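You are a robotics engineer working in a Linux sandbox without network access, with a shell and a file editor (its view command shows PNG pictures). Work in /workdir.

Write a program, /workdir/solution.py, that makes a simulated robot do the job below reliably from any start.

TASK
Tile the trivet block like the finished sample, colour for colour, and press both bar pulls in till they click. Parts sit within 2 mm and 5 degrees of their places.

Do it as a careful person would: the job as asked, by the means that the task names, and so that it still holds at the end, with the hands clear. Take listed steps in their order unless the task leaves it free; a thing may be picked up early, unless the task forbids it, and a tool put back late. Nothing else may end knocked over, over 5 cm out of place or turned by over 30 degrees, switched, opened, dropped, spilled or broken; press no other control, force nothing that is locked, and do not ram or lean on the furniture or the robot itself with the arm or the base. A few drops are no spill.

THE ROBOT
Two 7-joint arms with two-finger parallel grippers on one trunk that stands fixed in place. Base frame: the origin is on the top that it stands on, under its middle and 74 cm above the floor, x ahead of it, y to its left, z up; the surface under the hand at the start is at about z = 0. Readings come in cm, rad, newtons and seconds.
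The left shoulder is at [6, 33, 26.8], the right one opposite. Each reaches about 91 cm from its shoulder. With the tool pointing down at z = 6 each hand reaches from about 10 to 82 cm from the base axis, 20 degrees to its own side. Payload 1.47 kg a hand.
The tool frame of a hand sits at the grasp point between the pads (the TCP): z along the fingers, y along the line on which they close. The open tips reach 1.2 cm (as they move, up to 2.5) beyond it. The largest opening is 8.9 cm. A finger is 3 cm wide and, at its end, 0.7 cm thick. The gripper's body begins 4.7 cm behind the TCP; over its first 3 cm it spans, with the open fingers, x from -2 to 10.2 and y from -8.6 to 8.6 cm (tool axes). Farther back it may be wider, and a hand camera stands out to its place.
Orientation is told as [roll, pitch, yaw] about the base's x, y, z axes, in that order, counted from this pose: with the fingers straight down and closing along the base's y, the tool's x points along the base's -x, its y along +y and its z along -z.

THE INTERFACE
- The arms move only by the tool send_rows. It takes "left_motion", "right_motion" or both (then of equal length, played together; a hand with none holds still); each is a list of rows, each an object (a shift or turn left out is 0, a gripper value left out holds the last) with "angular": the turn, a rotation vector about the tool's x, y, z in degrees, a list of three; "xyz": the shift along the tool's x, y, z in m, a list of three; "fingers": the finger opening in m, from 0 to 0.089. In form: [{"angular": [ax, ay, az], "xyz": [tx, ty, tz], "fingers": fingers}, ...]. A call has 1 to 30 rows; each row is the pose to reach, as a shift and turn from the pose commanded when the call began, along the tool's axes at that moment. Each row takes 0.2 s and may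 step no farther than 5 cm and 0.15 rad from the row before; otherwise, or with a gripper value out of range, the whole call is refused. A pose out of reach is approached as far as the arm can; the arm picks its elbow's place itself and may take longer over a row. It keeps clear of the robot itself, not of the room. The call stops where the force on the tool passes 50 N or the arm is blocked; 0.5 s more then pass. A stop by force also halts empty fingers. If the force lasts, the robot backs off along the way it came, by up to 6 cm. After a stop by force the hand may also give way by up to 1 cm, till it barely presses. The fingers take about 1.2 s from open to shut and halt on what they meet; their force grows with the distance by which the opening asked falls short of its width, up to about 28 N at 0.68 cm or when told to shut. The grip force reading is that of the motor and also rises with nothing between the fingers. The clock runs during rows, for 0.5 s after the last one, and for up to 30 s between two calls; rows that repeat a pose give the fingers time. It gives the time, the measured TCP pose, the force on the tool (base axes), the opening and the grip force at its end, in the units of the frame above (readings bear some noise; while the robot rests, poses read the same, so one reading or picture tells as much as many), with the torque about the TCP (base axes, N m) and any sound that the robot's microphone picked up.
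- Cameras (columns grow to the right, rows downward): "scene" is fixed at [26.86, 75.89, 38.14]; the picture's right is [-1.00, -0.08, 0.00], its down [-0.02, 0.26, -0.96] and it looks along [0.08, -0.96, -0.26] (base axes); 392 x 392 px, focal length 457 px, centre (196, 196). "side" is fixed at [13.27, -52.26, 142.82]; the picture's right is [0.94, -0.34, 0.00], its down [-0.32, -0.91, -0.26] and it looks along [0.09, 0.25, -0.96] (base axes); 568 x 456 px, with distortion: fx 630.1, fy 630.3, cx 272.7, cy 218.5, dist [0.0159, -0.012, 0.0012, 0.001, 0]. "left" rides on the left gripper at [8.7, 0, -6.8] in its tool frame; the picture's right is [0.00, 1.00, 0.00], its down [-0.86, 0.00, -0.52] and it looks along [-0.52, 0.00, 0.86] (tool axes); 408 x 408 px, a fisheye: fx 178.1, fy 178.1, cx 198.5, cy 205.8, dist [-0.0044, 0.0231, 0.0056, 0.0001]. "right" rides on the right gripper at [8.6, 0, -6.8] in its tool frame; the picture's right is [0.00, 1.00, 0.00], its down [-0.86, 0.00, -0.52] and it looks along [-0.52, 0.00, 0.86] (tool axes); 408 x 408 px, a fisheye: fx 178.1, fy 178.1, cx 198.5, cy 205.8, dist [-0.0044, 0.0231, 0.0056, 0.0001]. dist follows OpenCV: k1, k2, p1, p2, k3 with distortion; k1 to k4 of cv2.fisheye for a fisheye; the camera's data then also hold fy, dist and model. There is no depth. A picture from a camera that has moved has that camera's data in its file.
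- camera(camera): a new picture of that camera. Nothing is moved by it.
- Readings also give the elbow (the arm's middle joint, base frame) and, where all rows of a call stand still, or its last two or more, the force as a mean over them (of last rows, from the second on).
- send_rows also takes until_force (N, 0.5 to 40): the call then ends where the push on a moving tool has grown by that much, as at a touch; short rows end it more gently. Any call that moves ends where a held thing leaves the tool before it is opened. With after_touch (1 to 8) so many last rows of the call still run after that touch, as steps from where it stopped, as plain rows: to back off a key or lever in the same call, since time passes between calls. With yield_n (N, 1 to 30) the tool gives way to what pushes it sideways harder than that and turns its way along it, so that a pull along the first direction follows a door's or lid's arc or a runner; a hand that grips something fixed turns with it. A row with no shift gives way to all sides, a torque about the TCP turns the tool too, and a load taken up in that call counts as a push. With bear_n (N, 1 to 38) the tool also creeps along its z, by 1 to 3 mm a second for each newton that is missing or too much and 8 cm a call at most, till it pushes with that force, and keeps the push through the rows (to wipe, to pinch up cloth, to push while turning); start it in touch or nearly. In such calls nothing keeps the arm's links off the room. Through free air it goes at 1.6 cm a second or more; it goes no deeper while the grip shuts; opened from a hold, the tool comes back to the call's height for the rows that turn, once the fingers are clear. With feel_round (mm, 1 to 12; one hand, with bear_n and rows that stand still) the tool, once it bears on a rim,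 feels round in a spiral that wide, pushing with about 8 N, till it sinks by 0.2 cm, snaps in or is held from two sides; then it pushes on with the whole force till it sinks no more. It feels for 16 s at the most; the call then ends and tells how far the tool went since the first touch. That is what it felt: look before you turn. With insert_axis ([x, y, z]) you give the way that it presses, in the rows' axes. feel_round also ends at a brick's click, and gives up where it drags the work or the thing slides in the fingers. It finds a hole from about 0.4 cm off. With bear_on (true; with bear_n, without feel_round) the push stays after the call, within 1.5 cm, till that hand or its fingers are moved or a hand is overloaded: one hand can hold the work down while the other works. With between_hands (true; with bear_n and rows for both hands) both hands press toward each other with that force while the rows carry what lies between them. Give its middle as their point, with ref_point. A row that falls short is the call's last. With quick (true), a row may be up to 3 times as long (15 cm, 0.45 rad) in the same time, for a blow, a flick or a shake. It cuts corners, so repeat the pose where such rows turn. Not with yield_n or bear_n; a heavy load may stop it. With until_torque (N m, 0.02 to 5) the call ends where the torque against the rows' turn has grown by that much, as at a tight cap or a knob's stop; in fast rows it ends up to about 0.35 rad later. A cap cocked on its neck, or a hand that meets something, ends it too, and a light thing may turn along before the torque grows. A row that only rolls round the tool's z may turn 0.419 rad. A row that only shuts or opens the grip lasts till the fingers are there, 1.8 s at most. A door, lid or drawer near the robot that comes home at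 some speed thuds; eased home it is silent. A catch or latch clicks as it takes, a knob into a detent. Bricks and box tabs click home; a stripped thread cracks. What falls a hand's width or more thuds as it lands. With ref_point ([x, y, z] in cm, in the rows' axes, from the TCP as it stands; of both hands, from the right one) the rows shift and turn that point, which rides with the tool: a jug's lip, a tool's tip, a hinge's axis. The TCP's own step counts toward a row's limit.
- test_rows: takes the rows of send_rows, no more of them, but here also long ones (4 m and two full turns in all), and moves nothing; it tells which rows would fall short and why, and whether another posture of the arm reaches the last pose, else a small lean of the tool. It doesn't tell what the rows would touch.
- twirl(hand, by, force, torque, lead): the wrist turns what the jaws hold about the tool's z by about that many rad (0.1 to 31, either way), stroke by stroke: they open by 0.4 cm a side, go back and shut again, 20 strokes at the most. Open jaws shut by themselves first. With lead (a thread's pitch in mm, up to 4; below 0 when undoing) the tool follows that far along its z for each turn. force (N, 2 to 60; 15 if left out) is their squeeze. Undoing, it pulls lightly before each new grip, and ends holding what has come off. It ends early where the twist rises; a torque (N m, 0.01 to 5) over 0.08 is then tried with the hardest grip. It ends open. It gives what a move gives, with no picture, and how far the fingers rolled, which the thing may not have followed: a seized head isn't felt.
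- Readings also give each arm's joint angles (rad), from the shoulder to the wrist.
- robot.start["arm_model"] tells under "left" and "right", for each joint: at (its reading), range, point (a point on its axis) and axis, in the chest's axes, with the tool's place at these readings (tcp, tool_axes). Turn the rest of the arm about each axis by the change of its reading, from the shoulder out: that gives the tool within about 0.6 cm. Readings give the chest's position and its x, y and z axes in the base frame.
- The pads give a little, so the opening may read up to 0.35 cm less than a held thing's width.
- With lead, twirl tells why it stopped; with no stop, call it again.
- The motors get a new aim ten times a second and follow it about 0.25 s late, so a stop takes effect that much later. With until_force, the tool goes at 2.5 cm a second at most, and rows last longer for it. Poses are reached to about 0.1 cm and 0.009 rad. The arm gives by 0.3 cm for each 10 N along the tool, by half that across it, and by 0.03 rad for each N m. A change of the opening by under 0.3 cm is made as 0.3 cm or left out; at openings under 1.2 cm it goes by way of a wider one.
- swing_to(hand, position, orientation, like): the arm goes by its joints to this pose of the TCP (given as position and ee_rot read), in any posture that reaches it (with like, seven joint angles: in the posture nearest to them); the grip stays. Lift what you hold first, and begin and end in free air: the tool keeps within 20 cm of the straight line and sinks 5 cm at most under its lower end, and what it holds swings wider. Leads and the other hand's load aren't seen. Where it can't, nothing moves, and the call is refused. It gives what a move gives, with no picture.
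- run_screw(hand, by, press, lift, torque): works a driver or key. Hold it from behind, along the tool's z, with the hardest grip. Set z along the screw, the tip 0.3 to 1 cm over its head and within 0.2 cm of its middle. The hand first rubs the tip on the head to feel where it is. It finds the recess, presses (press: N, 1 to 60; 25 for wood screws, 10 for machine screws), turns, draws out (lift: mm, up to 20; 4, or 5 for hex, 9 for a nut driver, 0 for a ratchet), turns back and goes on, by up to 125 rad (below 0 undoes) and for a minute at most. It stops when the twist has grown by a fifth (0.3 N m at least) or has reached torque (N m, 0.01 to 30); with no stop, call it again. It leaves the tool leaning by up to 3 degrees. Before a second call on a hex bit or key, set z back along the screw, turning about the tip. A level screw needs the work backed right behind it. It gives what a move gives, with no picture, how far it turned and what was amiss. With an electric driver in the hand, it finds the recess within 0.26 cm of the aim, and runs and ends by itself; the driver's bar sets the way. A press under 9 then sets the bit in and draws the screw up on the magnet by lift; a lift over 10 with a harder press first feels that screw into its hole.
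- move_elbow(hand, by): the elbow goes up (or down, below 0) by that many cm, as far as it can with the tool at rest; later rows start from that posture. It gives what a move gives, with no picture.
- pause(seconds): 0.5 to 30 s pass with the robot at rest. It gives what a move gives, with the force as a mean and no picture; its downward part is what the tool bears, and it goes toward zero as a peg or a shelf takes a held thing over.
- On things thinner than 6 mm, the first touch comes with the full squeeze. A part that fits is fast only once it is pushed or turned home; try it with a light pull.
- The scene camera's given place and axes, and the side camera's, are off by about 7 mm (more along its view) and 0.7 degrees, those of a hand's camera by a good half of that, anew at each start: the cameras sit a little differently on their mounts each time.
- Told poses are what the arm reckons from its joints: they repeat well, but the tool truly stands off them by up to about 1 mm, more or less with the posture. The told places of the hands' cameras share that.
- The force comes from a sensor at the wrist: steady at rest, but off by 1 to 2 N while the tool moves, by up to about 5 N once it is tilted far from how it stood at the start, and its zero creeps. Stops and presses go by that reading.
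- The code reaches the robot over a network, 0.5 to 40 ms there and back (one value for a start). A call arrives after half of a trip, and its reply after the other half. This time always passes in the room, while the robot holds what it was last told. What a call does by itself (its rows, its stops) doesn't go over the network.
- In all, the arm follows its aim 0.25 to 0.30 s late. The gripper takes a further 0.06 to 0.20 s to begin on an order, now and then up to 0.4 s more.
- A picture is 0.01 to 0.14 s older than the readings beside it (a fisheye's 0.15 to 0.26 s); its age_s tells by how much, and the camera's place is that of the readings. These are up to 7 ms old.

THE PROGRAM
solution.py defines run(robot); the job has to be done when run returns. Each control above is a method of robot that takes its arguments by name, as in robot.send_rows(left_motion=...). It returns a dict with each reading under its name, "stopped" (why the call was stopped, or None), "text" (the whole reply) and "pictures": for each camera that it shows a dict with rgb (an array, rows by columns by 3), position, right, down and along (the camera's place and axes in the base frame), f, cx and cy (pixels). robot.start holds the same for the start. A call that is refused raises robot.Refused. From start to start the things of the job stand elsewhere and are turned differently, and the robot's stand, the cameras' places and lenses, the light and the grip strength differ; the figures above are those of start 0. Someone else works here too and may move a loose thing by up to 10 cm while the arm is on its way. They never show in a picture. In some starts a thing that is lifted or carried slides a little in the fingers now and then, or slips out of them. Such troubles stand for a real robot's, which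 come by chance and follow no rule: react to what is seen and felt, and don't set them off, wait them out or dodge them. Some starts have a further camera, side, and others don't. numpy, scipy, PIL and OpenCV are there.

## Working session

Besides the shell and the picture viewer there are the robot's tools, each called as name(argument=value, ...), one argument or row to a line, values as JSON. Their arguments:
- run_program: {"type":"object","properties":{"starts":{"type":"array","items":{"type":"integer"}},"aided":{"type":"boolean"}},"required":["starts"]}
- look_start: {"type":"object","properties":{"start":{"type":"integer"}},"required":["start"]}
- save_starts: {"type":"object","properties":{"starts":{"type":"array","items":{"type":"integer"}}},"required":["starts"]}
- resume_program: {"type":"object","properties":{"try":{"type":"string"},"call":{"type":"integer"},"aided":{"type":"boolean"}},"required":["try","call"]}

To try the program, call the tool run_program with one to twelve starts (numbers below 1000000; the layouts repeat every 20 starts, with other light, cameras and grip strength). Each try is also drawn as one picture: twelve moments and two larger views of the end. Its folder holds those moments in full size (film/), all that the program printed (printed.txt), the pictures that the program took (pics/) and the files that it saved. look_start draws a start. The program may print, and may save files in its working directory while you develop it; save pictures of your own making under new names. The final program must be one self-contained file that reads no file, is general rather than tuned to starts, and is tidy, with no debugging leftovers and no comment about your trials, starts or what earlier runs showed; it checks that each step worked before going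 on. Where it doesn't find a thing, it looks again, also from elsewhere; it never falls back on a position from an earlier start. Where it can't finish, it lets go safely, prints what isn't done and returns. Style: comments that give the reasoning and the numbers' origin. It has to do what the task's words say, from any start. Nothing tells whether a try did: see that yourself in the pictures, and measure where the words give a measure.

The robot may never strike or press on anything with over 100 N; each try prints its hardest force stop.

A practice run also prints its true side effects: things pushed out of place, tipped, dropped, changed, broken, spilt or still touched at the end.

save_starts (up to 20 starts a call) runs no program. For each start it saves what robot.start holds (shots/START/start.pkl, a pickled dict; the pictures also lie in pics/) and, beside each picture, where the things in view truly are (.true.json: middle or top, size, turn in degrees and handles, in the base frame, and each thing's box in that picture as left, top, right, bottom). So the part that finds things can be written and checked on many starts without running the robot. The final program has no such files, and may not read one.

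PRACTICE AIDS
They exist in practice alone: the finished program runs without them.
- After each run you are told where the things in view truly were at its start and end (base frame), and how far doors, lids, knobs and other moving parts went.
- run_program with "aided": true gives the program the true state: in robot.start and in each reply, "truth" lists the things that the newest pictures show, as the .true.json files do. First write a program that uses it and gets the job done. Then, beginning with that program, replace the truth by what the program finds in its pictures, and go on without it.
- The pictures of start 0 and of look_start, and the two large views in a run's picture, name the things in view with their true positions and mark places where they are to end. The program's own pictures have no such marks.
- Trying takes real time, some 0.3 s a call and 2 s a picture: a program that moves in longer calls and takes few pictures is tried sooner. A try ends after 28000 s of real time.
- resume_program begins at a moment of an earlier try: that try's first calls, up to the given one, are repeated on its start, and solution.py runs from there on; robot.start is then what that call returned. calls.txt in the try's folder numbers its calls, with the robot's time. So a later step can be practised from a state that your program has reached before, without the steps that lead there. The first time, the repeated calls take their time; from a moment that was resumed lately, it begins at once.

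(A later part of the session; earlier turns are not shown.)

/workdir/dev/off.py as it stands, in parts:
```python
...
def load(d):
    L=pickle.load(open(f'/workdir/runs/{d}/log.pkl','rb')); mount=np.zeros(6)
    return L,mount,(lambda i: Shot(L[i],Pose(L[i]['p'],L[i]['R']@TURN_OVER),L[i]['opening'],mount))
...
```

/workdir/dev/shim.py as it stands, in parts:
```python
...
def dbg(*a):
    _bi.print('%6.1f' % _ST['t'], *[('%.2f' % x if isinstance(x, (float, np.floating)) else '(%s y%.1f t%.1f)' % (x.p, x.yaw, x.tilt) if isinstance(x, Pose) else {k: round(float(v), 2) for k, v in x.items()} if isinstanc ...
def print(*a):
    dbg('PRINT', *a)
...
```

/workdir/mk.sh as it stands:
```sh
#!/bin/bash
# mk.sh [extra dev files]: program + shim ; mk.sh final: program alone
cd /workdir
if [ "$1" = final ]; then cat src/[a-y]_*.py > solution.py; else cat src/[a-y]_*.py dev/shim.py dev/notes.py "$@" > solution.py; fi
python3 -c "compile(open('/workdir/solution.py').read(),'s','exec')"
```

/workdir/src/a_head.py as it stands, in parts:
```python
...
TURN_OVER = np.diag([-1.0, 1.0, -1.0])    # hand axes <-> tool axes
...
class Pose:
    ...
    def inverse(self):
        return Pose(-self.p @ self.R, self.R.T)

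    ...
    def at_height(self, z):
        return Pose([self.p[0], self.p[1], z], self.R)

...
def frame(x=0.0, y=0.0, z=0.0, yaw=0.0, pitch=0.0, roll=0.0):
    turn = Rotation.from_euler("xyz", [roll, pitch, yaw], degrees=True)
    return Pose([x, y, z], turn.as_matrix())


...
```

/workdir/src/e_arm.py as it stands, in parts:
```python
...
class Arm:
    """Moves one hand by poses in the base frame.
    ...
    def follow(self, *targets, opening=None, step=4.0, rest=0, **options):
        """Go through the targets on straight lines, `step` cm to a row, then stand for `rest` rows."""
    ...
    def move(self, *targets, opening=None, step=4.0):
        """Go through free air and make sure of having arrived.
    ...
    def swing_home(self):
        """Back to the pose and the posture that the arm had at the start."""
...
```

```bash
cd /workdir && cat src/f_bench.py
```

```text
# ---------------------------------------------------------------- the bench

WIDE = 8.8     # fingers out of the camera's way
CARRY = 5.7    # TCP over the block: a held tile clears laid tiles and racked pulls
LOOKOUTS = [(38, -20), (38, 0), (38, -40), (50, -20), (28, -20)]    # spread over the right arm's reach
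SAME_GLAZE = 0.5    # colour_distance: two different glazes are 0.6 or more apart


class Tile:
    def __init__(self, units, pose, colour):
        self.units, self.length = units, tile_length(units)
        self.colour = colour
        self.pose = pose         # of its upper face, where it was last seen or left
        self.shape = TileShape(self.length)
        self.astray = False      # it is no longer there

    @property
    def on_edge(self):
        return self.shape.height > self.shape.width

    def footprint(self):
        return self.pose, self.length, self.shape.width


def colour_distance(a, b):
    difference = a - b
    return math.hypot(difference.mean(), HUE_WEIGHT * np.linalg.norm(difference - difference.mean()))


def area(pose, length, width):
    return pose(grid(np.linspace(-0.5, 0.5, 13) * length, np.linspace(-0.5, 0.5, 5) * width))


def clearance(points, footprints):
    """The least level distance from the points to the rectangles; below 0 inside one."""
    least = np.inf
    for pose, length, width in footprints:
        outside = np.abs(pose.levelled().local(points)[..., :2]) - [length / 2, width / 2]
        distance = np.linalg.norm(np.maximum(outside, 0), axis=-1) + np.minimum(outside.max(-1), 0)
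        least = distance.min(initial=least)
    return least


def well_seen(support, sides=4, least=0.45, mean=0.75):
    shares = list(support.values())
    return len(shares) >= sides and min(shares) >= least and np.mean(shares) >= mean


class Bench:
    """What is known of the things on the table, and how the arm gets about among them."""

    def __init__(self, robot):
        self.arm = Arm(robot, "right")
        self.block = self.rack = None
        self.pockets = []
        self.spare_places = []    # places on the mat that tiles have stood on
        self.pulls_home = set()   # ends of the block, -1 and 1

    def height(self, over_block):
        return self.block.p[2] + over_block

    @property
    def mat(self):
        return self.height(-BLOCK[2])

    def tiles(self, but=None):
        return [pocket.tile for pocket in self.pockets if pocket.tile is not but and not pocket.tile.astray]

    def room(self, points, but):
        """The least level distance from the points to anything that stands higher than they do, save one tile."""
        ribs = (self.block * frame(z=RIB_HEIGHT), UNITS * PITCH + 0.2, ROWS * PITCH + 0.2)
        bars = (self.rack.at_height(self.mat + BAR_IN_RACK[1] + BAR_RADIUS), *RACK[:2])
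        tops = [(self.block, *BLOCK[:2]), ribs, bars, *(tile.footprint() for tile in self.tiles(but))]
        return min(clearance(points[points[..., 2] < top[0].p[2]], [top]) for top in tops)

    # ---- getting about

    def go(self, target, opening=None, step=4.0, via=()):
        """Up, across and down.  If the elbow has drifted to where the arm falls short, reset it and go again."""
        arm = self.arm
        for mended in (False, True):
            level = max(target.p[2], self.height(CARRY) if self.block else 0)
            route = [arm.pose.at_height(level)] if arm.pose.p[2] < level - 0.5 else []
            route += [pose.at_height(level) for pose in via]
            route += [target.at_height(level)] if target.p[2] < level - 0.5 else []
            try:
                return arm.move(*route, target, opening=opening, step=step)
            except Setback as setback:
                if mended or isinstance(setback, Slipped):
                    raise
                arm.follow(arm.pose.at_height(27))    # a swing may sink 5 cm: that still clears the easel
                arm.swing_home()

    def look_from(self, pose, opening=WIDE):
        self.go(pose, opening)
        return self.arm.look()

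    def looks(self, views):
        """Shots from those of the hand poses that the arm reaches."""
        shots = []
        for pose in views:
            try:
                shots.append(self.look_from(pose))
            except Setback:
                continue
        return shots

    def over_block(self, x, y, z, turn=0.0):
        """The hand pose with the camera over a point of the block's frame and the TCP z over the block."""
        return camera_over(self.block([x, y, 0]), self.height(z), self.block.yaw + turn)

    def feel_height(self, pose, slack):
        """How far over a pose the shut fingertips meet something; infinite if not within `slack`."""
        hand = pose * frame(z=TIP)
        self.arm.move(hand * frame(z=slack), opening=0.0)
        touched = self.arm.touch(hand * frame(z=-slack), force=4.0)
        return self.arm.pose.p[2] - hand.p[2] if touched else -math.inf

    # ---- the block and the rack

    def find_block(self, height):
        """The block's rough pose, from high up."""
        for x, y in LOOKOUTS:
            for shot in self.looks([frame(x, y, 25)]):
                for _, _, pose in find_rectangles([shot], np.array([x - 5, y, height]), 36, [BLOCK[:2]], 0.3, False, 3):
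                    pose, support = fit(BlockShape(), pose, [shot], (1, 1, 1, 2, 2, 3), (5, 3, 2))
                    if well_seen(support, 5, 0.5, 0.5):
                        return handy(pose.levelled().at_height(height))
        raise Setback("the block was not found")

    def calibrate(self):
        """Fit the camera's mount and the block's pose together, and read the pockets.

        Turning the hand turns the mount's error with it, which tells the two
        apart.  Height is the one thing that this leaves open, so it is felt."""
        self.arm.mount[:] = 0
        self.block = self.find_block(MAT_HEIGHT + BLOCK[2])
        shots = self.looks([self.over_block(*view) for view in (
            (0, 4, 11, 90), (0, -3, 9, 90), (0, 4, 9, -90), (-8, 0, 13), (-5, 3, 8), (5, -2, 9))])
        if len(shots) < 4:
            raise Setback("the block is out of the arm's reach")
        slack, mount_slack = (1, 1, 0, 0, 0, 3), (0.4, 0.4, 0.4, 0.6, 0.6, 0.6)
        self.block, _ = fit(BlockShape(), self.block, shots, slack, (10, 6, 3), mount_slack)
        margin = self.block * frame(-HOLE[0])    # bare wood between two holes
        self.go(margin.at_height(self.height(CARRY)), 0.0)
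        rise = self.feel_height(margin, 1.2)
        if not abs(rise) < 0.45:    # the ribs would read 0.5
            raise Setback("the block's top was not felt where it was seen")
        self.block, support = fit(BlockShape(), frame(z=rise) * self.block, shots, slack, (4, 2, 2), mount_slack)
        if not well_seen(support, 5, 0.7, 0.7):
            raise Setback("the pictures of the block do not agree")
        self.pockets = read_pockets(shots, self.block)
        if not self.pockets or max(pocket.units for pocket in self.pockets) > 4:
            raise Setback("the block's ribs could not be read")

    def check_block(self, shot):
        """The block's pose as a close shot has it; a setback if it is no longer where it was."""
        seen, support = fit(BlockShape(), self.block, [shot], (0.2, 0.2, 0, 0, 0, 0.5), (4, 2))
        shift = seen(self.block.local(shot.hand.p)) - shot.hand.p
        if not well_seen(support, 1, 0.0, 0.6) or np.linalg.norm(shift) > 0.3:
            return None
        # A close look also holds this posture's error of about 0.1 cm, but is itself no better: take the mean.
        return frame(*(seen.p + self.block.p) / 2, (seen.yaw + self.block.yaw) / 2)

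    def find_block_again(self):
        """Measure the block anew; what is laid in it goes with it."""
        before = self.block
        for searched in (False, True):
            shots = self.looks([self.over_block(*view) for view in ((-8, 0, 13), (3, 0, 11))])
            if shots:
                pose, support = fit(BlockShape(), self.block, shots, (1, 1, 0, 0, 0, 3), (8, 4, 2))
                if well_seen(support, 5, 0.5, 0.5):
                    break
            if searched:
                raise GiveUp("the block was lost")
            self.block = self.find_block(before.p[2])
        self.block = pose * frame(yaw=180 if angle_between(pose, before, 360) > 90 else 0)
        for pocket in self.pockets:
            if pocket.filled:
                pocket.tile.pose = self.block * pocket.place

    def find_rack(self):
        """The rack's rough pose: the one long, narrow strip of wood beside the block."""
        middle = self.block.at_height(self.mat + RACK[2]).p
        for x, y in ((0, 2), (0, 8), (-12, 4), (12, 4)):
            for shot in self.looks([self.over_block(x, y, 21, 90)]):
                for score, _, pose in find_rectangles([shot], middle, 38, [RACK[:2]], 0.2, False, 20):
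                    beside = clearance(area(pose, *RACK[:2]), [(self.block, *BLOCK[:2])]) > 1
                    if beside and score > 0.35 and wood_share(shot, pose) > 0.6:
                        self.rack = handy(pose)
                        return
        raise Setback("the rack with the pulls was not found")

    # ---- the sample and the loose tiles

    def read_sample(self, shift):
        """The colour over each pocket, from three sides, since the glaze glares."""
        for x, y in LOOKOUTS:
            for shot in self.looks([frame(x + 5, y + shift, 25, pitch=-25)]):
                score, pose = find_sample(shot, self.pockets, self.mat - MAT_HEIGHT)
                if score < 0.25:    # a plain face scores 0, the sample about 0.5
                    continue
                shots = self.looks([frame(*(pose.p + [-10, side + shift, 14]), pitch=-33) for side in (-10, 0, 10)])
                score, pose = fit_sample(shots or [shot], self.pockets, pose)
                for pocket in self.pockets:
                    face = pose * pocket.place.at_height(0)
                    pocket.colour = dullest(s.colour(face, tile_length(pocket.units)) for s in shots + [shot])
                if score > 0.35 and all(pocket.colour is not None for pocket in self.pockets):
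                    return
        raise Setback("the sample was not found")

    def take_stock(self, shift):
        """Find the loose tiles, first off the block's ends and then farther round, and give each pocket one."""
        lengths = sorted({pocket.units for pocket in self.pockets})
        sizes = [(tile_length(units), TILE_WIDTH) for units in lengths]
        shots, hits = [], []
        for places in ([(22, 3), (33, 8), (-22, 8), (-33, 3)], [(-42, 6), (-28, -4), (0, 14), (28, 15), (42, 6)]):
            for shot in self.looks([self.over_block(x + shift, y, 13) for x, y in places]):
                shots.append(shot)
                below = shot.eye.at_height(self.mat + TILE_HEIGHT).p
                for score, k, pose in find_rectangles([shot], below, 17, sizes):
                    if score > 0.15 and clearance(area(pose, *sizes[k]), [(self.block, *BLOCK[:2])]) > -0.3:
                        pose, support = fit(TileShape(sizes[k][0]), pose, [shot], (0.3, 0.3, 0, 0, 0, 4), (2.5, 1.5))
                        if well_seen(support, 4, 0.0, 0.6):
                            hits.append((score + np.mean(list(support.values())), lengths[k], pose))
            tiles = []
            for _, units, pose in sorted(hits, key=lambda hit: -hit[0]):
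                length = tile_length(units)
                if clearance(area(pose, length, TILE_WIDTH), [tile.footprint() for tile in tiles]) > -0.4:
                    colour = dullest(shot.colour(pose, length) for shot in shots if apart(shot.eye, pose) < 20)
                    if colour is not None:
                        tiles.append(Tile(units, pose, colour))
            if self.match(tiles):
                self.spare_places = [pocket.tile.pose for pocket in self.pockets]
                return
        raise Setback("the loose tiles do not match the sample")

    def match(self, tiles):
        """Pair pockets and tiles by length and colour.  The easel stands in other light: one tint is allowed."""
        if len(tiles) < len(self.pockets):
            return False
        tint = np.zeros(3)
        for _ in range(3):
            cost = np.array([[colour_distance(pocket.colour + tint, tile.colour) if tile.units == pocket.units else 9.0
                              for tile in tiles] for pocket in self.pockets])
            rows, columns = linear_sum_assignment(cost ** 2)
            tint = np.median([tiles[c].colour - self.pockets[r].colour for r, c in zip(rows, columns)], 0)
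        for r, c in zip(rows, columns):
            self.pockets[r].tile = tiles[c]
        return cost[rows, columns].max() < SAME_GLAZE

    def doubtful_pockets(self):
        """The pockets that do not show their tile's colour."""
        shots = self.looks([self.over_block(*view) for view in ((-6, 0, 11), (0, 5, 11), (5, -2, 11))])
        doubtful = []
        for pocket in self.pockets:
            colour = dullest(shot.colour(self.block * pocket.place, pocket.tile.length) for shot in shots)
            if colour is None or colour_distance(colour, pocket.tile.colour) > SAME_GLAZE:
                doubtful.append(pocket)
        return doubtful


def wood_share(shot, rack):
    """How much of the rack's top looks like wood: twice as red as blue."""
    values, seen = shot.sample(area(rack, RACK[0] - 1, RACK[1] - 0.8))
    return np.mean(seen & (values[..., 0] > 1.8 * values[..., 2]))
```

```bash
cd /workdir && cat src/g_tiles.py
```

```text
# ---------------------------------------------------------------- finding a stray tile

def spot(bench, tile, shots):
    """The likeliest place of a stray tile in shots from a few sides: (score, pose, shape).

    One shot gives the direction to it; its height and lean come from all together.
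    A tile in plain view scores about 0.9, an empty pocket of its size below 0.5."""
    flat, on_edge = TileShape(tile.length), TileShape(tile.length, TILE_HEIGHT, TILE_WIDTH)
    # It may lie flat, lean on something or stand on its edge; each is another rectangle from above.
    postures = [(flat, 0), (flat, 35), (flat, 60), (on_edge, 0)]
    sizes = [(tile.length * math.cos(math.radians(lean)) + TILE_HEIGHT * math.sin(math.radians(lean)), shape.width)
             for shape, lean in postures]
    guesses = [[] for _ in postures]
    for shot, level in product(shots, np.linspace(bench.mat + TILE_HEIGHT, bench.height(2 * TILE_HEIGHT), 4)):
        for score, k, pose in find_rectangles([shot], shot.eye.at_height(level).p, 13, sizes, most=6):
            colour = shot.colour(pose, *sizes[k])
            if colour is not None and colour_distance(colour, tile.colour) < 2 * SAME_GLAZE:
                guesses[k].append((score, pose))
    best = (0.0, None, None)
    for (shape, lean), some in zip(postures, guesses):
        for (_, guess), pitch in product(sorted(some, key=lambda hit: -hit[0])[:16], {lean, -lean}):
            start = guess * frame(pitch=pitch) * frame(z=TILE_HEIGHT / 2 if lean else 0)
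            pose, support = fit(shape, start, shots, (0.5, 0.5, 1, 12, 12, 5), (7, 5, 3.5, 2.5, 1.5), within=0.8)
            colour = dullest(shot.colour(pose, tile.length, shape.width) for shot in shots)
            if len(support) == 4 and colour is not None and is_free(bench, tile, pose * frame(z=-shape.height / 2)):
                shares = list(support.values())
                score = (np.mean(shares) + min(shares)) / 2 - 0.35 * colour_distance(colour, tile.colour)
                if score > best[0]:
                    best = (score, pose, shape)
    return best


def is_free(bench, tile, middle):
    """Whether a tile's middle could be here: over the table, and in neither the block nor another tile."""
    point = middle.p[None]
    solids = [(frame(z=0.25) * bench.block, *BLOCK[:2]), *(other.footprint() for other in bench.tiles(tile))]
    higher = [solid for solid in solids if solid[0].p[2] > middle.p[2]]
    return middle.p[2] > bench.mat - MAT_HEIGHT and clearance(point, higher) > 0


def settle(bench, tile, pose, shape):
    """Note where a tile was found.  Height is seen better than lean: at the mat's height it lies flat."""
    level = bench.mat + shape.height
    tile.pose = pose.levelled().at_height(level) if abs(pose.p[2] - level) < 0.25 else pose
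    tile.shape, tile.astray = shape, False


def look_round(bench, tile, x, y):
    """Look for a stray tile round a point of the block's frame.  Loose tiles there may have been knocked too."""
    shots = bench.looks([bench.over_block(x + dx, y + dy, 10) for dx, dy in ((-5, 0), (2, 4), (2, -4))])
    if len(shots) < 2:
        return 0.0, None, None
    for other in bench.tiles(tile):
        if other.pose.p[2] < bench.height(0) and apart(other.pose, bench.block * frame(x, y)) < 9:
            pose, support = fit(other.shape, other.pose, shots, (0.3, 0.3, 0, 0, 0, 3))
            if well_seen(support, 4, 0.3, 0.6):
                other.pose = pose
            else:
                score, pose, shape = spot(bench, other, shots)
                if score > 0.7:    # else it may just lie under the stray one
                    settle(bench, other, pose, shape)
    return spot(bench, tile, shots)


def search(bench, tile):
    """Look for a tile round its last place, then all over the mat."""
    tile.astray = True
    last = bench.block.local(tile.pose.p)[:2]
    whole_mat = sorted(product(range(-36, 37, 12), (-3, 11)), key=lambda station: math.dist(station, last))
    best = (0.35, None, None)    # a poor match is tried only if there is no better one
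    for station in [last, *whole_mat][:SEARCH_STATIONS]:
        found = look_round(bench, tile, *station)
        if found[0] > 0.3:
            place = bench.block.local(found[1].p)[:2]
            if found[0] < 0.7 or math.dist(place, station) > 7:
                found = look_round(bench, tile, *place)
        best = max(best, found, key=lambda hit: hit[0])
        if best[0] > 0.55:
            break
    if best[1] is None:
        raise GiveUp("a tile was lost")
    settle(bench, tile, *best[1:])


# ---------------------------------------------------------------- laying the tiles

SEARCH_STATIONS = 4
GRIP_DEPTH = 0.45    # fingertips under a tile's top: they stay just over the ribs


def finger_points(tips, opening):
    """Points in both fingers, whose backs widen upward by about 0.3 cm for each cm."""
    points = []
    for side, rise in product((-1, 1), np.arange(0, 5, 0.8)):
        thickness = FINGER[1] + 0.3 * rise
        points.append(area(tips * frame(0, side * (opening + thickness) / 2, rise), FINGER[0], thickness))
    return np.array(points)


class Tiler:
    """Takes each tile to its pocket."""

    def __init__(self, bench):
        self.bench, self.arm = bench, bench.arm
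        self.held = None    # the tile's pose in the hand

    def lay(self, pocket, may_wait=False):
        """Lay a pocket's tile; False if it is hemmed in and waits till its neighbours are gone.

        Each round brings the tile a step nearer; after a setback the next one begins with a search."""
        bench, tile = self.bench, pocket.tile
        for attempt in range(10):
            try:
                if self.arm.holding:
                    self.set_aside(tile)
                if tile.astray or not self.sight(tile):
                    search(bench, tile)
                if apart(tile.pose, bench.block * pocket.place) < 1.2 and not tile.on_edge and self.seat(pocket):
                    return True
                grip = self.plan_grip(tile, attempt)
                if grip is None and may_wait and self.lies_flat(tile):
                    return False
                if grip is None:
                    self.shove_clear(tile)
                elif self.pick(tile, *grip):
                    self.place(tile, pocket)
                    if self.seat(pocket):
                        return True
                    raise Setback("it does not sit in its pocket")
            except Setback as setback:
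                print(f"{pocket}: {setback}")
                tile.astray = True
                if isinstance(setback, Slipped):
                    tile.pose = self.arm.pose
        raise GiveUp(f"{pocket} could not be laid")

    # ---- taking a tile up

    def lies_flat(self, tile):
        return abs(tile.pose.p[2] - self.bench.mat - TILE_HEIGHT) < 0.1

    def sight(self, tile):
        """Look straight down on a tile, where no side face blurs its outline.  False if it is not there."""
        pose = handy(tile.pose.levelled(), 90 if tile.units == 1 else 180)
        shot = self.bench.look_from(camera_over(pose.p, self.bench.height(CARRY), pose.yaw), 3.8)
        seen, support = fit(tile.shape, pose, [shot], (0.3, 0.3, 0, 0, 0, 3), (5, 2.5, 1.5))
        if well_seen(support):
            tile.pose = seen
        return well_seen(support)

    def plan_grip(self, tile, attempt):
        """Where the fingers have room beside a tile: (hand pose, opening, width), or None.

        Best is the middle of its long sides; its ends and a narrower opening
        come second.  Later attempts try other places along it."""
        wanted = (0, 0, 0, 0.25, -0.25)[attempt % 5]
        best = (math.inf, None)
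        for turn, width, length in ((0, tile.shape.width, tile.length), (90, tile.length, tile.shape.width)):
            for play, share in product((1.6, 0.8), np.linspace(-0.5, 0.5, 11)):
                face = tile.pose * frame(yaw=turn) * frame(share * length)
                tips = handy(face.levelled()) * frame(z=-GRIP_DEPTH)
                room = self.bench.room(finger_points(tips, width + play), tile)
                cost = (abs(share - wanted) + (width > tile.shape.width) + angle_between(tips, self.bench.block) / 900
                        - 0.5 * play - min(room, 0.5))
                if width + play <= WIDE and room > 0.15 and cost < best[0] and (turn == 0 or tile.pose.tilt < 30):
                    best = (cost, (tips * frame(z=tip_reach(width)), width + play, width))
        return best[1]

    def pick(self, tile, hand, opening, width):
        """Grip a tile.  True if it is held level and by its long sides, so that it can be laid."""
        arm = self.arm
        flat = self.lies_flat(tile)
        over = hand * frame(z=1.2 if flat else 3.0)
        self.bench.go(over, opening)
        arm.trim(over, 0.12)
        # Where its height is less sure, the fingers go deeper if they can.
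        arm.touch(hand * frame(z=0 if flat else -0.4), force=4.0, step=0.3)
        if arm.pose.p[2] > hand.p[2] + 0.25:
            raise Setback("the fingers did not get down beside it")
        held = arm.pose.inverse() * tile.pose
        if not arm.grip(width):
            arm.fingers(opening)
            raise Setback("the fingers did not shut on it")
        by_ends = width > tile.shape.width
        self.held = frame(held.p[0], 0, held.p[2], 90 if by_ends else 0)    # the pads centre and square it
        return flat and not by_ends

    def shove(self, start, end):
        """Push sideways with the shut fingertips, which go from one pose to the other."""
        arm = self.arm
        start, end = start * frame(z=TIP), end * frame(z=TIP)
        self.bench.go(start * frame(z=1.5), 0.0)
        if not arm.touch(start, force=4.0, step=0.3):
            arm.touch(end, force=4.0, step=0.2)
        arm.move(arm.pose * frame(z=1.5))

    def shove_clear(self, tile):
        """Push a hemmed-in tile along its length, the way that has more room."""
        pose, push = handy(tile.pose.levelled()) * frame(z=-GRIP_DEPTH), 3.0
        behind = (tile.length + FINGER[0]) / 2

        def room(way):
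            fingers = finger_points(pose * frame(-way * (behind + 0.5)), 0.0)
            ahead = area(pose * frame(way * (tile.length + push) / 2), push, TILE_WIDTH - 0.4)
            return min(self.bench.room(fingers, tile), self.bench.room(ahead, tile))

        way = max((-1, 1), key=room)
        self.shove(pose * frame(-way * (behind + 0.5)), pose * frame(way * (push - behind)))
        tile.astray = True

    # ---- putting it down

    def set_aside(self, tile):
        """Put the held tile flat on a free place of the mat, to be gripped afresh."""
        bench, arm = self.bench, self.arm

        def merit(place):
            room = bench.room(area(frame(z=-TILE_HEIGHT) * place, tile.length + 2, TILE_WIDTH), tile)
            return min(room, 6.0 if tile.on_edge else 3.0) - 0.01 * apart(place, arm.pose)

        place = max(bench.spare_places, key=merit)
        hand = handy(place * frame(yaw=-self.held.yaw)) * frame(*-self.held.p)
        bench.go(hand.at_height(bench.height(CARRY + 2)), step=2.5)    # a leaning tile hangs lower
        arm.touch(hand * frame(z=-0.5), step=0.4)
        top = arm.pose * self.held
        tile.pose, tile.astray = top.at_height(place.p[2]), False
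        self.let_go()
        if tile.on_edge:
            # A push at its upper edge tips it over.
            top = handy(top) * frame(z=-GRIP_DEPTH)
            self.shove(top * frame(0, -1.8), top * frame(0, 0.6))
            tile.astray = True

    def measure_held(self, tile, shot):
        """Where the tile is in the fingers now, or None.  It can only slide along the pads."""
        best = (1.0, None)    # one end has to be seen in full, or both by half
        most = round((tile.length / 2 + 1) / 0.25)
        for slide in sorted(0.25 * np.arange(-most, most + 1), key=abs):
            pose, support = fit(tile.shape, shot.hand * self.held * frame(slide), [shot],
                                (0.2, 0.05, 0.1, 0, 2, 0), (3, 1.5))
            score = support.get(0, 0) + support.get(1, 0) - 0.3 * min(abs(slide), 1.5)
            if score >= best[0]:
                best = (score, shot.hand.inverse() * pose)
            if slide == 0 and score > 1.5:
                break
        return best[1]

    def place(self, tile, pocket):
        """Carry a tile to its pocket, lower it by touch and let go."""
        bench, arm = self.bench, self.arm
        # It travels along its own row or a laid one, never over a slot too narrow for the fingers.
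        lane = pocket.place.p[1] - (PITCH if pocket.row % 2 else 0)
        via = [bench.block * frame(x, lane) for x in (bench.block.local(arm.pose.p)[0], pocket.place.p[0])]
        hover = frame(z=TILE_HEIGHT + 0.45)    # its underside 0.45 cm over its neighbours
        bench.go(hover * bench.block * pocket.place * self.held.inverse(), step=2.5, via=via)
        shot = arm.look()
        seen = self.measure_held(tile, shot)
        if seen is None or seen.tilt > 5:
            raise Setback("it does not lie straight in the fingers")
        half = tile.length / 2 + 0.2
        shot.hide((shot.hand * seen)(corners((-half, half), (-1.3, 1.3), (0, -1.1))))
        block = bench.check_block(shot)
        if block is None:
            bench.find_block_again()
            raise Setback("the block was not where it had been")
        # This look and the one before the grip are both good to 0.1 cm: take the mean, unless it has slid.
        slide = seen.p[0] - self.held.p[0]
        self.held = self.held * frame(slide if abs(slide) > 0.2 else slide / 2)
        hand = block * pocket.place * self.held.inverse()
        arm.trim(hover * hand)
        arm.touch(frame(z=-0.4) * hand)
        tile.pose = bench.block * pocket.place
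        self.let_go()

    def let_go(self):
        arm = self.arm
        arm.fingers(min(arm.opening + 0.8, WIDE))
        arm.move(frame(z=1.5) * arm.pose)

    def seat(self, pocket):
        """Feel whether a tile is down in its pocket, and square it up if not."""
        bench = self.bench
        place = bench.block * pocket.place
        for squared in (False, True):
            if apart(self.arm.pose, place) > 1.5:
                bench.go(place.at_height(bench.height(CARRY)))
            # With one edge on a rib, it stands 0.25 cm proud even under the fingertips.
            if abs(bench.feel_height(place, 1.2)) < 0.13:
                pocket.tile.pose, pocket.filled = place, True
                return True
            if not squared:
                self.square_up(place, pocket.tile.length)
        return False

    def square_up(self, place, length):
        """Sweep in from all four sides, just over the laid tiles: what stands proud slides off the ribs."""
        arm = self.arm
        skim = place * frame(z=0.1)
        arm.move(skim * frame(z=TIP + 1.5), opening=4.4)
        if not arm.touch(skim * frame(z=TIP), force=4.0, step=0.3):
            arm.fingers(TILE_WIDTH + 0.1)
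            arm.fingers(TILE_WIDTH + 1.0)
        flush = (length + FINGER[0]) / 2 + 0.05
        for way in (-1, 1):
            self.shove(skim * frame(way * (flush + 1.3)), skim * frame(way * flush))
```

```bash
cd /workdir && cat src/h_pulls.py src/i_run.py dev/shim.py dev/notes.py dev/x2.py
```

```text
# ---------------------------------------------------------------- fitting the pulls

BAR_IN_HAND = frame(z=-1.5)    # the bar lies 1 cm up the pads
PINS = 1.3                     # how far the pins go into their holes
PULL_CARRY = 9.5               # TCP over the block: the pins clear the other pull


class PullFitter:
    """Takes each pull from the rack and presses it home in the block."""

    def __init__(self, bench):
        self.bench, self.arm = bench, bench.arm
        self.racked = [-1, 1]    # the ends of the rack that still hold a pull
        self.held = None         # the bar's pose in the hand

    def seat(self, end):
        return handy(self.bench.block * frame(end * HOLE[0], 0, BAR_HOME, 90))

    def fit(self, end):
        standing, self.arm.clicks = False, 0
        for _ in range(5):
            try:
                if not standing:
                    if not self.arm.holding:
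                        self.pick()
                    self.insert(end)
                    standing = True
                self.press(end)
                self.bench.pulls_home.add(end)
                return
            except Slipped:
                raise GiveUp("a pull fell")
            except Setback as setback:
                print(f"a pull: {setback}")
        raise GiveUp("a pull could not be fitted")

    def sight(self, pose):
        """A bar within about 1 cm of a pose, seen from straight above; None if there is none."""
        bench = self.bench
        shot = bench.look_from(camera_over(pose.p, bench.height(PULL_CARRY), pose.yaw), 3.0)
        best = (2.0, None)    # both sides and one end, each seen by two thirds; only ends over wood show
        for along, across in product((0, -0.5, 0.5, -1, 1), (0, -0.5, 0.5)):
            seen, support = fit(BarShape(), pose * frame(along, across), [shot], (0.4, 0.4, 0, 0, 0, 3), (5, 2.5, 1.5))
            score = support.get(2, 0) + support.get(3, 0) + max(support.get(0, 0), support.get(1, 0))
            if score > best[0] + 0.05:
                best = (score, seen)
        return best[1]

    def pick(self):
        bench, arm = self.bench, self.arm
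        rack = bench.rack.at_height(bench.mat + BAR_IN_RACK[1])
        bar = self.sight(rack * frame(self.racked[0] * BAR_IN_RACK[0]))
        if bar is None:
            self.racked.reverse()
            bench.find_rack()
            raise Setback("it was not seen in the rack")
        hand = bar * BAR_IN_HAND.inverse()
        arm.move(hand.at_height(bench.height(PULL_CARRY)), hand * frame(z=2.5))
        arm.trim(hand * frame(z=2.5))
        arm.touch(hand, force=4.0, step=0.3)
        if not arm.is_at(hand, 0.3):
            raise Setback("the fingers did not get down beside it")
        self.held = frame(arm.pose.local(bar.p)[0]) * BAR_IN_HAND
        if not arm.grip(2 * BAR_RADIUS):
            arm.fingers(3.0)
            raise Setback("the fingers did not shut on it")
        self.racked.pop(0)

    def insert(self, end):
        """Stand the held pull in its two holes and let go."""
        bench, arm = self.bench, self.arm
        hover = frame(z=PINS + 1.2)
        home = self.seat(end) * self.held.inverse()
        level = bench.height(PULL_CARRY)
        arm.move(arm.pose.at_height(level), home.at_height(level), hover * home, step=2.5)
        shot = arm.look()
        seen, support = fit(BarShape(), shot.hand * self.held, [shot], (0.3, 0.05, 0, 0, 0, 0), (5, 2.5, 1.5))
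        if support.get(1, 0) > 0.5:    # the end under the camera
            slide = shot.hand.local(seen.p)[0] - self.held.p[0]
            self.held = self.held * frame(slide if abs(slide) > 0.35 else slide / 2)
        shot.hide(seen(corners((-7, 7), (-0.8, 0.8), (0.6, -BAR_HOME - PINS))))
        if bench.check_block(shot) is None:
            arm.move(arm.pose.at_height(level))
            bench.find_block_again()
            raise Setback("the block was not where it had been")
        home = self.seat(end) * self.held.inverse()
        arm.trim(hover * home)
        arm.touch(home, force=4.0)
        # The holes forgive 0.1 cm, no more than the arm's own error.  A pin on a hole's
        # edge slips in under a light push; feeling round finds the holes from 0.4 cm off.
        for options in ({"bear_n": 8}, {"bear_n": 8, "feel_round": 4}):
            if arm.pose.p[2] > home.p[2] + PINS / 2:
                arm.send([arm.pose] * 8, **options)
        if arm.pose.p[2] > home.p[2] + PINS / 2:
            raise Setback("its pins did not find the holes")
        arm.fingers(3.0)
        arm.move(arm.pose.at_height(level))

    def press(self, end):
        """Bear on the bar's middle, fingertips across it, harder and harder till it clicks."""
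        bench, arm = self.bench, self.arm
        top = handy(self.seat(end) * frame(z=BAR_RADIUS, yaw=90))
        bench.go(top.at_height(bench.height(PULL_CARRY)), 0.0)
        if not abs(bench.feel_height(top, 1.6)) < 1.5:
            raise Setback("it does not stand in its holes")
        for force in (10, 16, 22, 28, 33, 38):    # push fits take 5 to 35 N
            if not arm.clicks:
                # Under load the arm bends aside and would cock the pins; it gives 0.015 cm for each newton.
                aim = frame(*(0.015 * arm.force[:2])) * top.at_height(arm.pose.p[2])
                arm.send([aim] * 8, bear_n=force)
        if not arm.clicks:
            arm.send([arm.pose * frame(z=-0.2)] * 3)    # 7 N more
        proud = bench.feel_height(top, 1.0)
        arm.move(arm.pose.at_height(bench.height(PULL_CARRY)))
        if not (arm.clicks and abs(proud) < 0.25):
            raise Setback("it did not click home")


# ---------------------------------------------------------------- the job

def persist(step, *variants):
    """Try a step once with each list of arguments, till it works."""
    for arguments in variants:
        try:
            return step(*arguments)
        except Setback as setback:
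            print(setback)
            reason = setback
    raise GiveUp(reason)


def survey(bench):
    def read_colours(shift):
        bench.read_sample(shift)
        bench.take_stock(shift)

    persist(bench.calibrate, (), (), ())
    persist(bench.find_rack, (), ())
    persist(read_colours, (0,), (4,), (-4,))    # from other places the glare falls elsewhere


def lay_tiles(bench):
    # Every other row first: with no neighbours in the fingers' way, those tiles go down all the way in hand.
    tiler = Tiler(bench)
    order = sorted(bench.pockets, key=lambda pocket: (pocket.row % 2, pocket.row))
    for pocket in [pocket for pocket in order if not tiler.lay(pocket, may_wait=True)]:
        tiler.lay(pocket)
    for pocket in bench.doubtful_pockets():
        pocket.filled = False
        tiler.lay(pocket)


def run(robot):
    bench = Bench(robot)
    left = Arm(robot, "left")
    left.follow(frame(30, 42, max(left.pose.p[2], 30)))    # out of the way, ahead of its own shoulder
    survey(bench)
    lay_tiles(bench)
    fitter = PullFitter(bench)
    for end in (-1, 1):
        fitter.fit(end)
    bench.arm.follow(bench.arm.pose.at_height(28))


# ======== development shim (not part of the program) ========
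import pickle as _pk, builtins as _bi, traceback as _tb, time as _time
np.set_printoptions(precision=2, suppress=True, linewidth=200)
_LOG, _OUT, _ST = [], open('dbg.txt', 'w'), {'t': 0, 'truth': None, 'arm': None, 'tag': ''}
def dbg(*a):
    _bi.print('%6.1f' % _ST['t'], *[('%.2f' % x if isinstance(x, (float, np.floating)) else '(%s y%.1f t%.1f)' % (x.p, x.yaw, x.tilt) if isinstance(x, Pose) else {k: round(float(v), 2) for k, v in x.items()} if isinstance(x, dict) else x) for x in a], file=_OUT, flush=True)
def print(*a):
    dbg('PRINT', *a)
def truth_near(p, units=None):
    N = {1: 'square tile', 2: 'short tile', 3: 'medium tile', 4: 'long tile'}
    T = [t for t in _ST['truth'] or [] if 'tile' in t['name'] and (units is None or t['name'] == N[units])]
    return min(T, key=lambda t: np.linalg.norm(np.array(t['centre']) + [0, 0, .5] - p)) if T else None
def terr(pose, units):
    t = truth_near(pose.p, units)
    return 'err %s dyaw %.1f tilt %s' % (pose.p - np.array(t['centre']) - [0, 0, .5], (pose.yaw - t['yaw'] + 45) % 90 - 45, t['tilt']) if t else ''
class _Proxy:
    def __init__(s, r): s._r = r; s.start = r.start; s.Refused = r.Refused; s.n = 0; _ST['truth'] = r.start.get('truth')
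    def __getattr__(s, k):
        def f(**kw):
            r = getattr(s._r, k)(**kw); s.n += 1; _ST['n'] = s.n
            _ST['t'] = r.get('t', _ST['t']); _ST['truth'] = r.get('truth', _ST['truth'])
            if 'right_force' in r: _ST['f'] = r['right_force']
            heard = [l for l in r['text'].split('\n') if 'heard' in l]
            if kw.get('feel_round'): dbg('   FEEL', [l for l in r['text'].split('\n') if 'left_' not in l and 'right_' not in l and 'chest' not in l])
            if heard: dbg('   HEARD', heard, repr(r.get('heard')))
            if r.get('stopped') and 'changed by as much' not in r['stopped']: dbg('   STOPPED', r['stopped'][:160])
            return r
        return f
_look = Arm.look
def _look2(self):
    reply = self.robot.camera(camera=self.side); pic = dict(reply['pictures'][self.side])
    pic.update(p=self.pose.p.copy(), R=self.pose.R @ TURN_OVER, opening=self.opening, mount=self.mount.copy(), t=_ST['t'], call=_ST['n'],
               tag='/'.join(f.name for f in _tb.extract_stack()[:-1] if f.name in {**Bench.__dict__, **Tiler.__dict__, **PullFitter.__dict__, 'search': 0} and f.name not in ('look_from', 'looks')), reply={'truth': reply.get('truth')})
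    if _ST.get('job') and _ST['job'].block: pic['block'] = (_ST['job'].block.p, _ST['job'].block.R)
    if _ST.get('tile'):
        b = _ST['job']; pic['rack'] = (b.rack.p, b.rack.R); pic['tiles'] = [(p.units, p.tile.pose.p, p.tile.pose.R, p.tile.colour, p.filled, p.tile is _ST['tile'], p.row, p.first) for p in b.pockets]
    _LOG.append(pic)
    shot = Shot(reply['pictures'][self.side], self.pose, self.opening, self.mount); shot.index = len(_LOG) - 1
    return shot
Arm.look = _look2
def after(cls, name, note):
    old = getattr(cls, name)
    def new(self, *a, **k):
        try: r = old(self, *a, **k)
        except (Setback, GiveUp) as e:
            dbg('  ', name, 'raised', repr(e), *([_ST['hand'].inverse() * self.arm.pose, _ST['f']] if name == 'pick' and 'hand' in _ST else [])); raise
        note(self, r, *a, **k); return r
    setattr(cls, name, new)
def before(cls, name, note):
    old = getattr(cls, name)
    def new(self, *a, **k):
        note(self, *a, **k); return old(self, *a, **k)
    setattr(cls, name, new)
_run = run
before(Bench, '__init__', lambda s, r: _ST.update(job=s))
def run(robot):
    t0 = _time.process_time()
    try: (globals().get('experiment') or _run)(_Proxy(robot))
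    except Exception:
        dbg(_tb.format_exc()); _bi.print(_tb.format_exc()[-700:])
    finally:
        dbg('END calls', _ST.get('n'), 'pics', len(_LOG), 'cpu', _time.process_time() - t0)
        _pk.dump(_LOG, open('log.pkl', 'wb'))
after(Bench, 'calibrate', lambda s, r: dbg('block', s.block, s.arm.mount * [1, 1, 1, 57, 57, 57], [int(p.units) for p in s.pockets], [(t['centre'], t['yaw']) for t in _ST['truth'] or [] if 'block' in t['name']]))
after(Bench, 'find_rack', lambda s, r: dbg('rack', s.block.inverse() * s.rack))
def _mc(s):
    if any(p.tile is None for p in s.pockets): return None
    tint = np.median([p.tile.colour - p.colour for p in s.pockets], 0)
    return np.array([colour_distance(p.colour + tint, p.tile.colour) for p in s.pockets])
after(Bench, 'match', lambda s, r, tiles: dbg('match', r, len(tiles), _mc(s)))
before(Tiler, 'lay', lambda s, p, **k: (_ST.update(tile=p.tile), dbg('---', str(p), np.exp(p.colour).round(), np.exp(p.tile.colour).round(), p.tile.pose, 'call', _ST['n'])))
after(Tiler, 'sight', lambda s, r, t: dbg('   sight', r, len(_LOG) - 1, t.pose, terr(t.pose, t.units)))
_search, _look_round, _settle = search, look_round, settle
def search(b, t):
    _search(b, t); dbg('   SEARCH', len(_LOG) - 1, b.block.inverse() * t.pose, 'EDGE' * t.on_edge, terr(t.pose, t.units))
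def look_round(b, t, x, y):
    r = _look_round(b, t, x, y)
    if r[0] < 0.7: dbg('     round', len(_LOG) - 1, x, y, r[0], r[1] and b.block.inverse() * r[1])
    return r
def settle(b, t, pose, shape):
    if t is not _ST['tile']: dbg('     NEIGHBOUR', t.units, b.block.inverse() * t.pose, '->', b.block.inverse() * pose, terr(pose, t.units))
    _settle(b, t, pose, shape)
before(Tiler, 'pick', lambda s, t, h, o, w: _ST.update(hand=h))
after(Tiler, 'plan_grip', lambda s, r, t, a: r is None and dbg('   NO GRIP'))
after(Tiler, 'pick', lambda s, r, t, *g: dbg('   pick', r, s.held, g[1], s.arm.opening, terr(s.arm.pose * s.held, t.units)))
after(Tiler, 'measure_held', lambda s, r, t, sh: dbg('   held', sh.index, r, terr(sh.hand * r, t.units) if r else '', 'prior', terr(sh.hand * s.held, t.units)))
after(Bench, 'check_block', lambda s, r, sh: dbg('   blockcheck', r and 2 * (r(s.block.local(sh.hand.p)) - sh.hand.p)[:2], r and 2 * (r.yaw - s.block.yaw)))
after(Bench, 'feel_height', lambda s, r, *a: dbg('   feel', r))
after(Bench, 'doubtful_pockets', lambda s, r: dbg('doubtful', [str(p) for p in r]))
before(Tiler, 'let_go', lambda s: dbg('   let_go', s.arm.pose, 'over block', s.arm.pose.p[2] - s.bench.block.p[2], _ST['f']))
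before(Tiler, 'set_aside', lambda s, t: dbg('   SET ASIDE'))
before(Tiler, 'square_up', lambda s, *a: dbg('   SQUARE UP'))
before(Arm, 'swing_home', lambda s: dbg('   MEND', s.pose, s.elbow))
after(Arm, 'swing_home', lambda s, r: dbg('   MENDED', s.pose, s.elbow))
before(PullFitter, 'fit', lambda s, e: dbg('--- pull', e, 'call', _ST['n']))
after(PullFitter, 'sight', lambda s, r, p: dbg('   bar', len(_LOG) - 1, r and s.bench.block.inverse() * r, 'guess', s.bench.block.inverse() * p))
after(PullFitter, 'pick', lambda s, r: dbg('   bar held', s.held, s.arm.opening))
after(PullFitter, 'insert', lambda s, r, e: dbg('   inserted', s.held))
_send = Arm.send
def _send2(self, poses, opening=None, **o):
    _send(self, poses, opening, **o)
    if 'bear_n' in o: dbg('   bear', o, self.pose, _ST['f'])
    elif 'until_force' in o and self.holding and self.holding < 2: dbg('   bar touch', self.pose, self.pose.p[2] - _ST['job'].block.p[2] - BAR_HOME - 1.5)
Arm.send = _send2
# injected troubles: drops along the carry, and tiles put down close to other things
_RNG = None
_send3 = Arm.send
def _send4(self, poses, opening=None, **o):
    if _ST.get('drop') and self.holding and len(poses) > 6:
        _ST['drop'] = False
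        k = int(_RNG.integers(1, len(poses) - 2)); rows = []
        for i, pose in enumerate(poses[:k + 2]):
            step = self.pose.inverse() * pose
            rows.append({"xyz": (TURN_OVER @ step.p / 100).tolist(), "angular": (TURN_OVER @ Rotation.from_matrix(step.R).as_rotvec(degrees=True)).tolist()})
            if i >= k: rows[-1]['fingers'] = 0.04
        self.holding = None; self.note(self.robot.send_rows(right_motion=rows))
        dbg('   INJECT drop at', _ST['job'].block.local(self.pose.p))
        raise Slipped('injected')
    return _send3(self, poses, opening, **o)
Arm.send = _send4
_place = Tiler.place
def _place2(self, tile, pocket):
    b = self.bench
    if not getattr(tile, 'troubled', False):
        tile.troubled = True; u = _RNG.random()
        if u < MIX[0]: _ST['drop'] = True
        elif u < MIX[1]:
            for _ in range(3000):
                r, a = _RNG.uniform(1, 10), _RNG.uniform(0, 6.28)
                spot = frame(r * np.cos(a), r * np.sin(a)) * tile.pose * frame(yaw=_RNG.choice([0, _RNG.uniform(-40, 40)]))
                x, y, _ = b.block.local(spot.p)
                room = b.room(area(spot * frame(z=-.9), tile.length, 2.2), tile)
                if abs(x) < 37 and -6 < y < 15 and 0.15 < room < 1.3 and b.room(area(spot * frame(z=-.9), 3, 5), tile, 0) > -1.2 and clearance(area(spot, 3.2, 6), [(b.block, 30, 16), (b.rack, 30.2, 2.4)]) > 0:
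                    hand = frame(z=.55) * handy(spot * frame(yaw=-self.held.yaw)) * frame(*-self.held.p)
                    b.go(hand); self.let_go(); dbg('   INJECT moved to', b.block.inverse() * spot, 'room', room)
                    raise Setback('injected move')
    return _place(self, tile, pocket)
Tiler.place = _place2
MIX = (0.7, 1.0)
def experiment(robot):
    global _RNG
    _RNG = np.random.default_rng(int(np.asarray(robot.start['pictures']['right']['rgb']).sum()) + SEED)
    bench = Bench(robot); left = Arm(robot, 'left'); left.follow(frame(30, 42, max(left.pose.p[2], 30)))
    survey(bench); tiler = Tiler(bench)
    if _RNG.random() < 2:
        bench.go(frame(22.3, -42.6, 13.9, -90)); bench.arm.follow(frame(24, -39.8, 13.9, -90), frame(18.3, -39.8, 13.9, -90)); dbg('stuck?', bench.arm.pose, bench.arm.elbow)
        bench.go(frame(22.3, -28.5, 9.6, -90)); dbg('free', bench.arm.pose, bench.arm.elbow)
    order = sorted(bench.pockets, key=lambda pocket: (pocket.row % 2, pocket.row))
    for pocket in [pocket for pocket in order if not tiler.lay(pocket, may_wait=True)]: tiler.lay(pocket)
    bench.doubtful_pockets()
    fitter = PullFitter(bench)
    for end in (-1, 1): fitter.fit(end)
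SEED = 0
```

```bash
cd /workdir && sed -n 58,80p runs/012_start17/calls.txt | cut -c1-260; cat dev/kin.py; python3 - <<'E'
import json
d=json.load(open('/workdir/start0/pics/000_right.json')); print(d.keys())
import pickle
s=pickle.load(open('/workdir/shots/0/start.pkl','rb')); print(s['arm_model']['right'])
E
```

```text
58 104.4 s send_rows
59 105.2 s send_rows
60 107.1 s send_rows
61 109.3 s swing_to
62 112.8 s send_rows
63 113.6 s send_rows
64 114.3 s send_rows
65 118.3 s send_rows
66 118.3 s camera
67 121.9 s send_rows
68 121.9 s camera
69 123.2 s send_rows
70 123.2 s camera
71 132.8 s send_rows
72 133.6 s send_rows
73 134.3 s send_rows
74 136.0 s send_rows
75 138.2 s swing_to
76 141.7 s send_rows
77 142.4 s send_rows
78 143.2 s send_rows
79 147.1 s send_rows
80 147.1 s camera
import numpy as np, pickle
from scipy.spatial.transform import Rotation as Rot
M=pickle.load(open('/workdir/shots/0/start.pkl','rb'))['arm_model']['right']
CH=np.array([0,0,26.8])
def fk(q,M=M):
    R=np.eye(3); t=np.zeros(3); pts=[]; ax=[]
    for i in range(7):
        p=R@np.array(M['point'][i])+t; a=R@np.array(M['axis'][i]); a/=np.linalg.norm(a)
        pts.append(p+CH); ax.append(a)
        Q=Rot.from_rotvec(a*(q[i]-M['at'][i])).as_matrix()
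        R=Q@R; t=Q@(t-p)+p
    return R@np.array(M['tcp'])+t+CH, R@np.array(M['tool_axes']).T, np.array(pts), np.array(ax)
dict_keys(['position', 'right', 'down', 'along', 'f', 'cx', 'cy', 'fy', 'dist', 'model', 'age_s'])
{'at': [1.43833, -0.42865, -0.86952, 2.11394, -0.33318, 1.3282, -2.44241], 'range': [[-3.05433, 3.05433], [-2.02458, 2.05949], [-3.05433, 3.05433], [-0.05236, 3.15905], [-3.05433, 3.05433], [-1.65806, 3.10669], [-3.05433, 3.05433]], 'point': [[6.0, -33.0, 0.0], [6.0, -33.0, 0.0], [4.39, -45.07, 26.65], [8.77, -42.55, 28.06], [37.2, -21.97, 26.93], [37.2, -21.97, 26.93], [43.02, -17.08, 17.23]], 'axis': [[0.0, 0.0, 1.0], [-0.9912, 0.132, 0.0], [-0.0549, -0.412, 0.9095], [-0.5478, 0.774, 0.3176], [0.743, 0.6246, -0.2406], [-0.6434, 0.7655, 0.0001], [-0.0003, -0.0001, -1.0]], 'slides': [False, False, False, False, False, False, False], 'tcp': [43.01, -17.08, 2.25], 'tool_axes': [[-1.0, 0.0003, 0.0003], [0.0003, 1.0, -0.0001], [-0.0003, -0.0001, -1.0]]}
```

```bash
cd /workdir && cat > dev/e6.py <<'E'
def rows_to(arm, poses):
    rows = []
    for pose in poses:
        step = arm.pose.inverse() * pose
        rows.append({"xyz": (TURN_OVER @ step.p / 100).tolist(), "angular": (TURN_OVER @ Rotation.from_matrix(step.R).as_rotvec(degrees=True)).tolist()})
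    return rows
def experiment(robot):
    left = Arm(robot, 'left'); left.follow(frame(30, 42, max(left.pose.p[2], 30)))
    arm = Arm(robot, 'right')
    arm.move(frame(35, -30, 20, -80))
    for x, y in ((19.2, -41.3), (19.2, -33), (22, -41.3), (22, -33), (22, -20), (17, -50), (19, -15)):
        for yaw in (-84, 0, 80, -170):
            r = robot.test_rows(right_motion=rows_to(arm, [frame(x, y, 15, yaw), frame(x, y, 9.6, yaw), frame(x, y, 5.2, yaw), frame(x, y, 3.9, yaw)]))
            dbg(x, y, yaw, r['text'][:600].replace('\n', ' | '))
    for yaw in (-84, 0, -170):
        arm.swing_home()
        for z in (15, 9.6, 5.2):
            arm.follow(frame(19.2, -41.3, z, yaw), rest=2)
            r = robot.pause(seconds=0.5)
            dbg('real', yaw, z, arm.pose, arm.elbow, r['right_joint angles'], arm.stopped)
        arm.follow(arm.pose.at_height(27))
E
./mk.sh dev/e6.py
```

```text
(no output)
```

run_program(
  starts=[17],
)

```text
start 17: the program ran to its end; ended at 46 s after 54 calls; force stops 0; side effects: none; picture: runs/013_start17/film.png
truly, at the start (base frame, cm): trivet block middle [27.5, -22.0, 2.6], turned -90.0 degrees; long tile middle [24.5, -46.0, 1.4], turned -89.0 degrees; square tile middle [24.5, -55.4, 1.4], turned -90.0 degrees; long tile middle [24.5, 2.0, 1.4], turned -92.0 degrees; square tile middle [24.5, 11.4, 1.4], turned -90.0 degrees; medium tile middle [30.0, -44.7, 1.4], turned -92.0 degrees; short tile middle [30.0, -54.1, 1.4], turned -91.0 degrees; medium tile middle [30.0, 0.7, 1.4], turned -88.0 degrees; short tile middle [30.0, 10.1, 1.4], turned -90.0 degrees; medium tile middle [35.5, -44.7, 1.4], turned -88.0 degrees; short tile middle [35.5, -54.1, 1.4], turned -92.0 degrees; medium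 tile middle [35.5, 0.7, 1.4], turned -89.0 degrees; short tile middle [35.5, 10.1, 1.4], turned -91.0 degrees; medium tile middle [41.0, -44.7, 1.4], turned -88.0 degrees; short tile middle [41.0, -54.1, 1.4], turned -91.0 degrees; medium tile middle [41.0, 0.7, 1.4], turned -92.0 degrees
truly, at the end (base frame, cm): trivet block middle [27.5, -22.0, 2.6], turned -90.0 degrees; long tile middle [24.5, -46.0, 1.4], turned -89.0 degrees; square tile middle [24.5, -55.4, 1.4], turned -90.0 degrees; long tile middle [24.5, 2.0, 1.4], turned -92.0 degrees; square tile middle [24.5, 11.4, 1.4], turned -90.0 degrees; medium tile middle [30.0, -44.7, 1.4], turned -92.0 degrees; short tile middle [30.0, -54.1, 1.4], turned -91.0 degrees; medium tile middle [30.0, 0.7, 1.4], turned -88.0 degrees; short tile middle [30.0, 10.1, 1.4], turned -90.0 degrees; medium tile middle [35.5, -44.7, 1.4], turned -88.0 degrees; short tile middle [35.5, -54.1, 1.4], turned -92.0 degrees; medium tile middle [35.5, 0.7, 1.4], turned -89.0 degrees; short tile middle [35.5, 10.1, 1.4], turned -91.0 degrees; medium tile middle [41.0, -44.7, 1.4], turned -88.0 degrees; short tile middle [41.0, -54.1, 1.4], turned -91.0 degrees; medium tile middle [41.0, 0.7, 1.4], turned -92.0 degrees
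```

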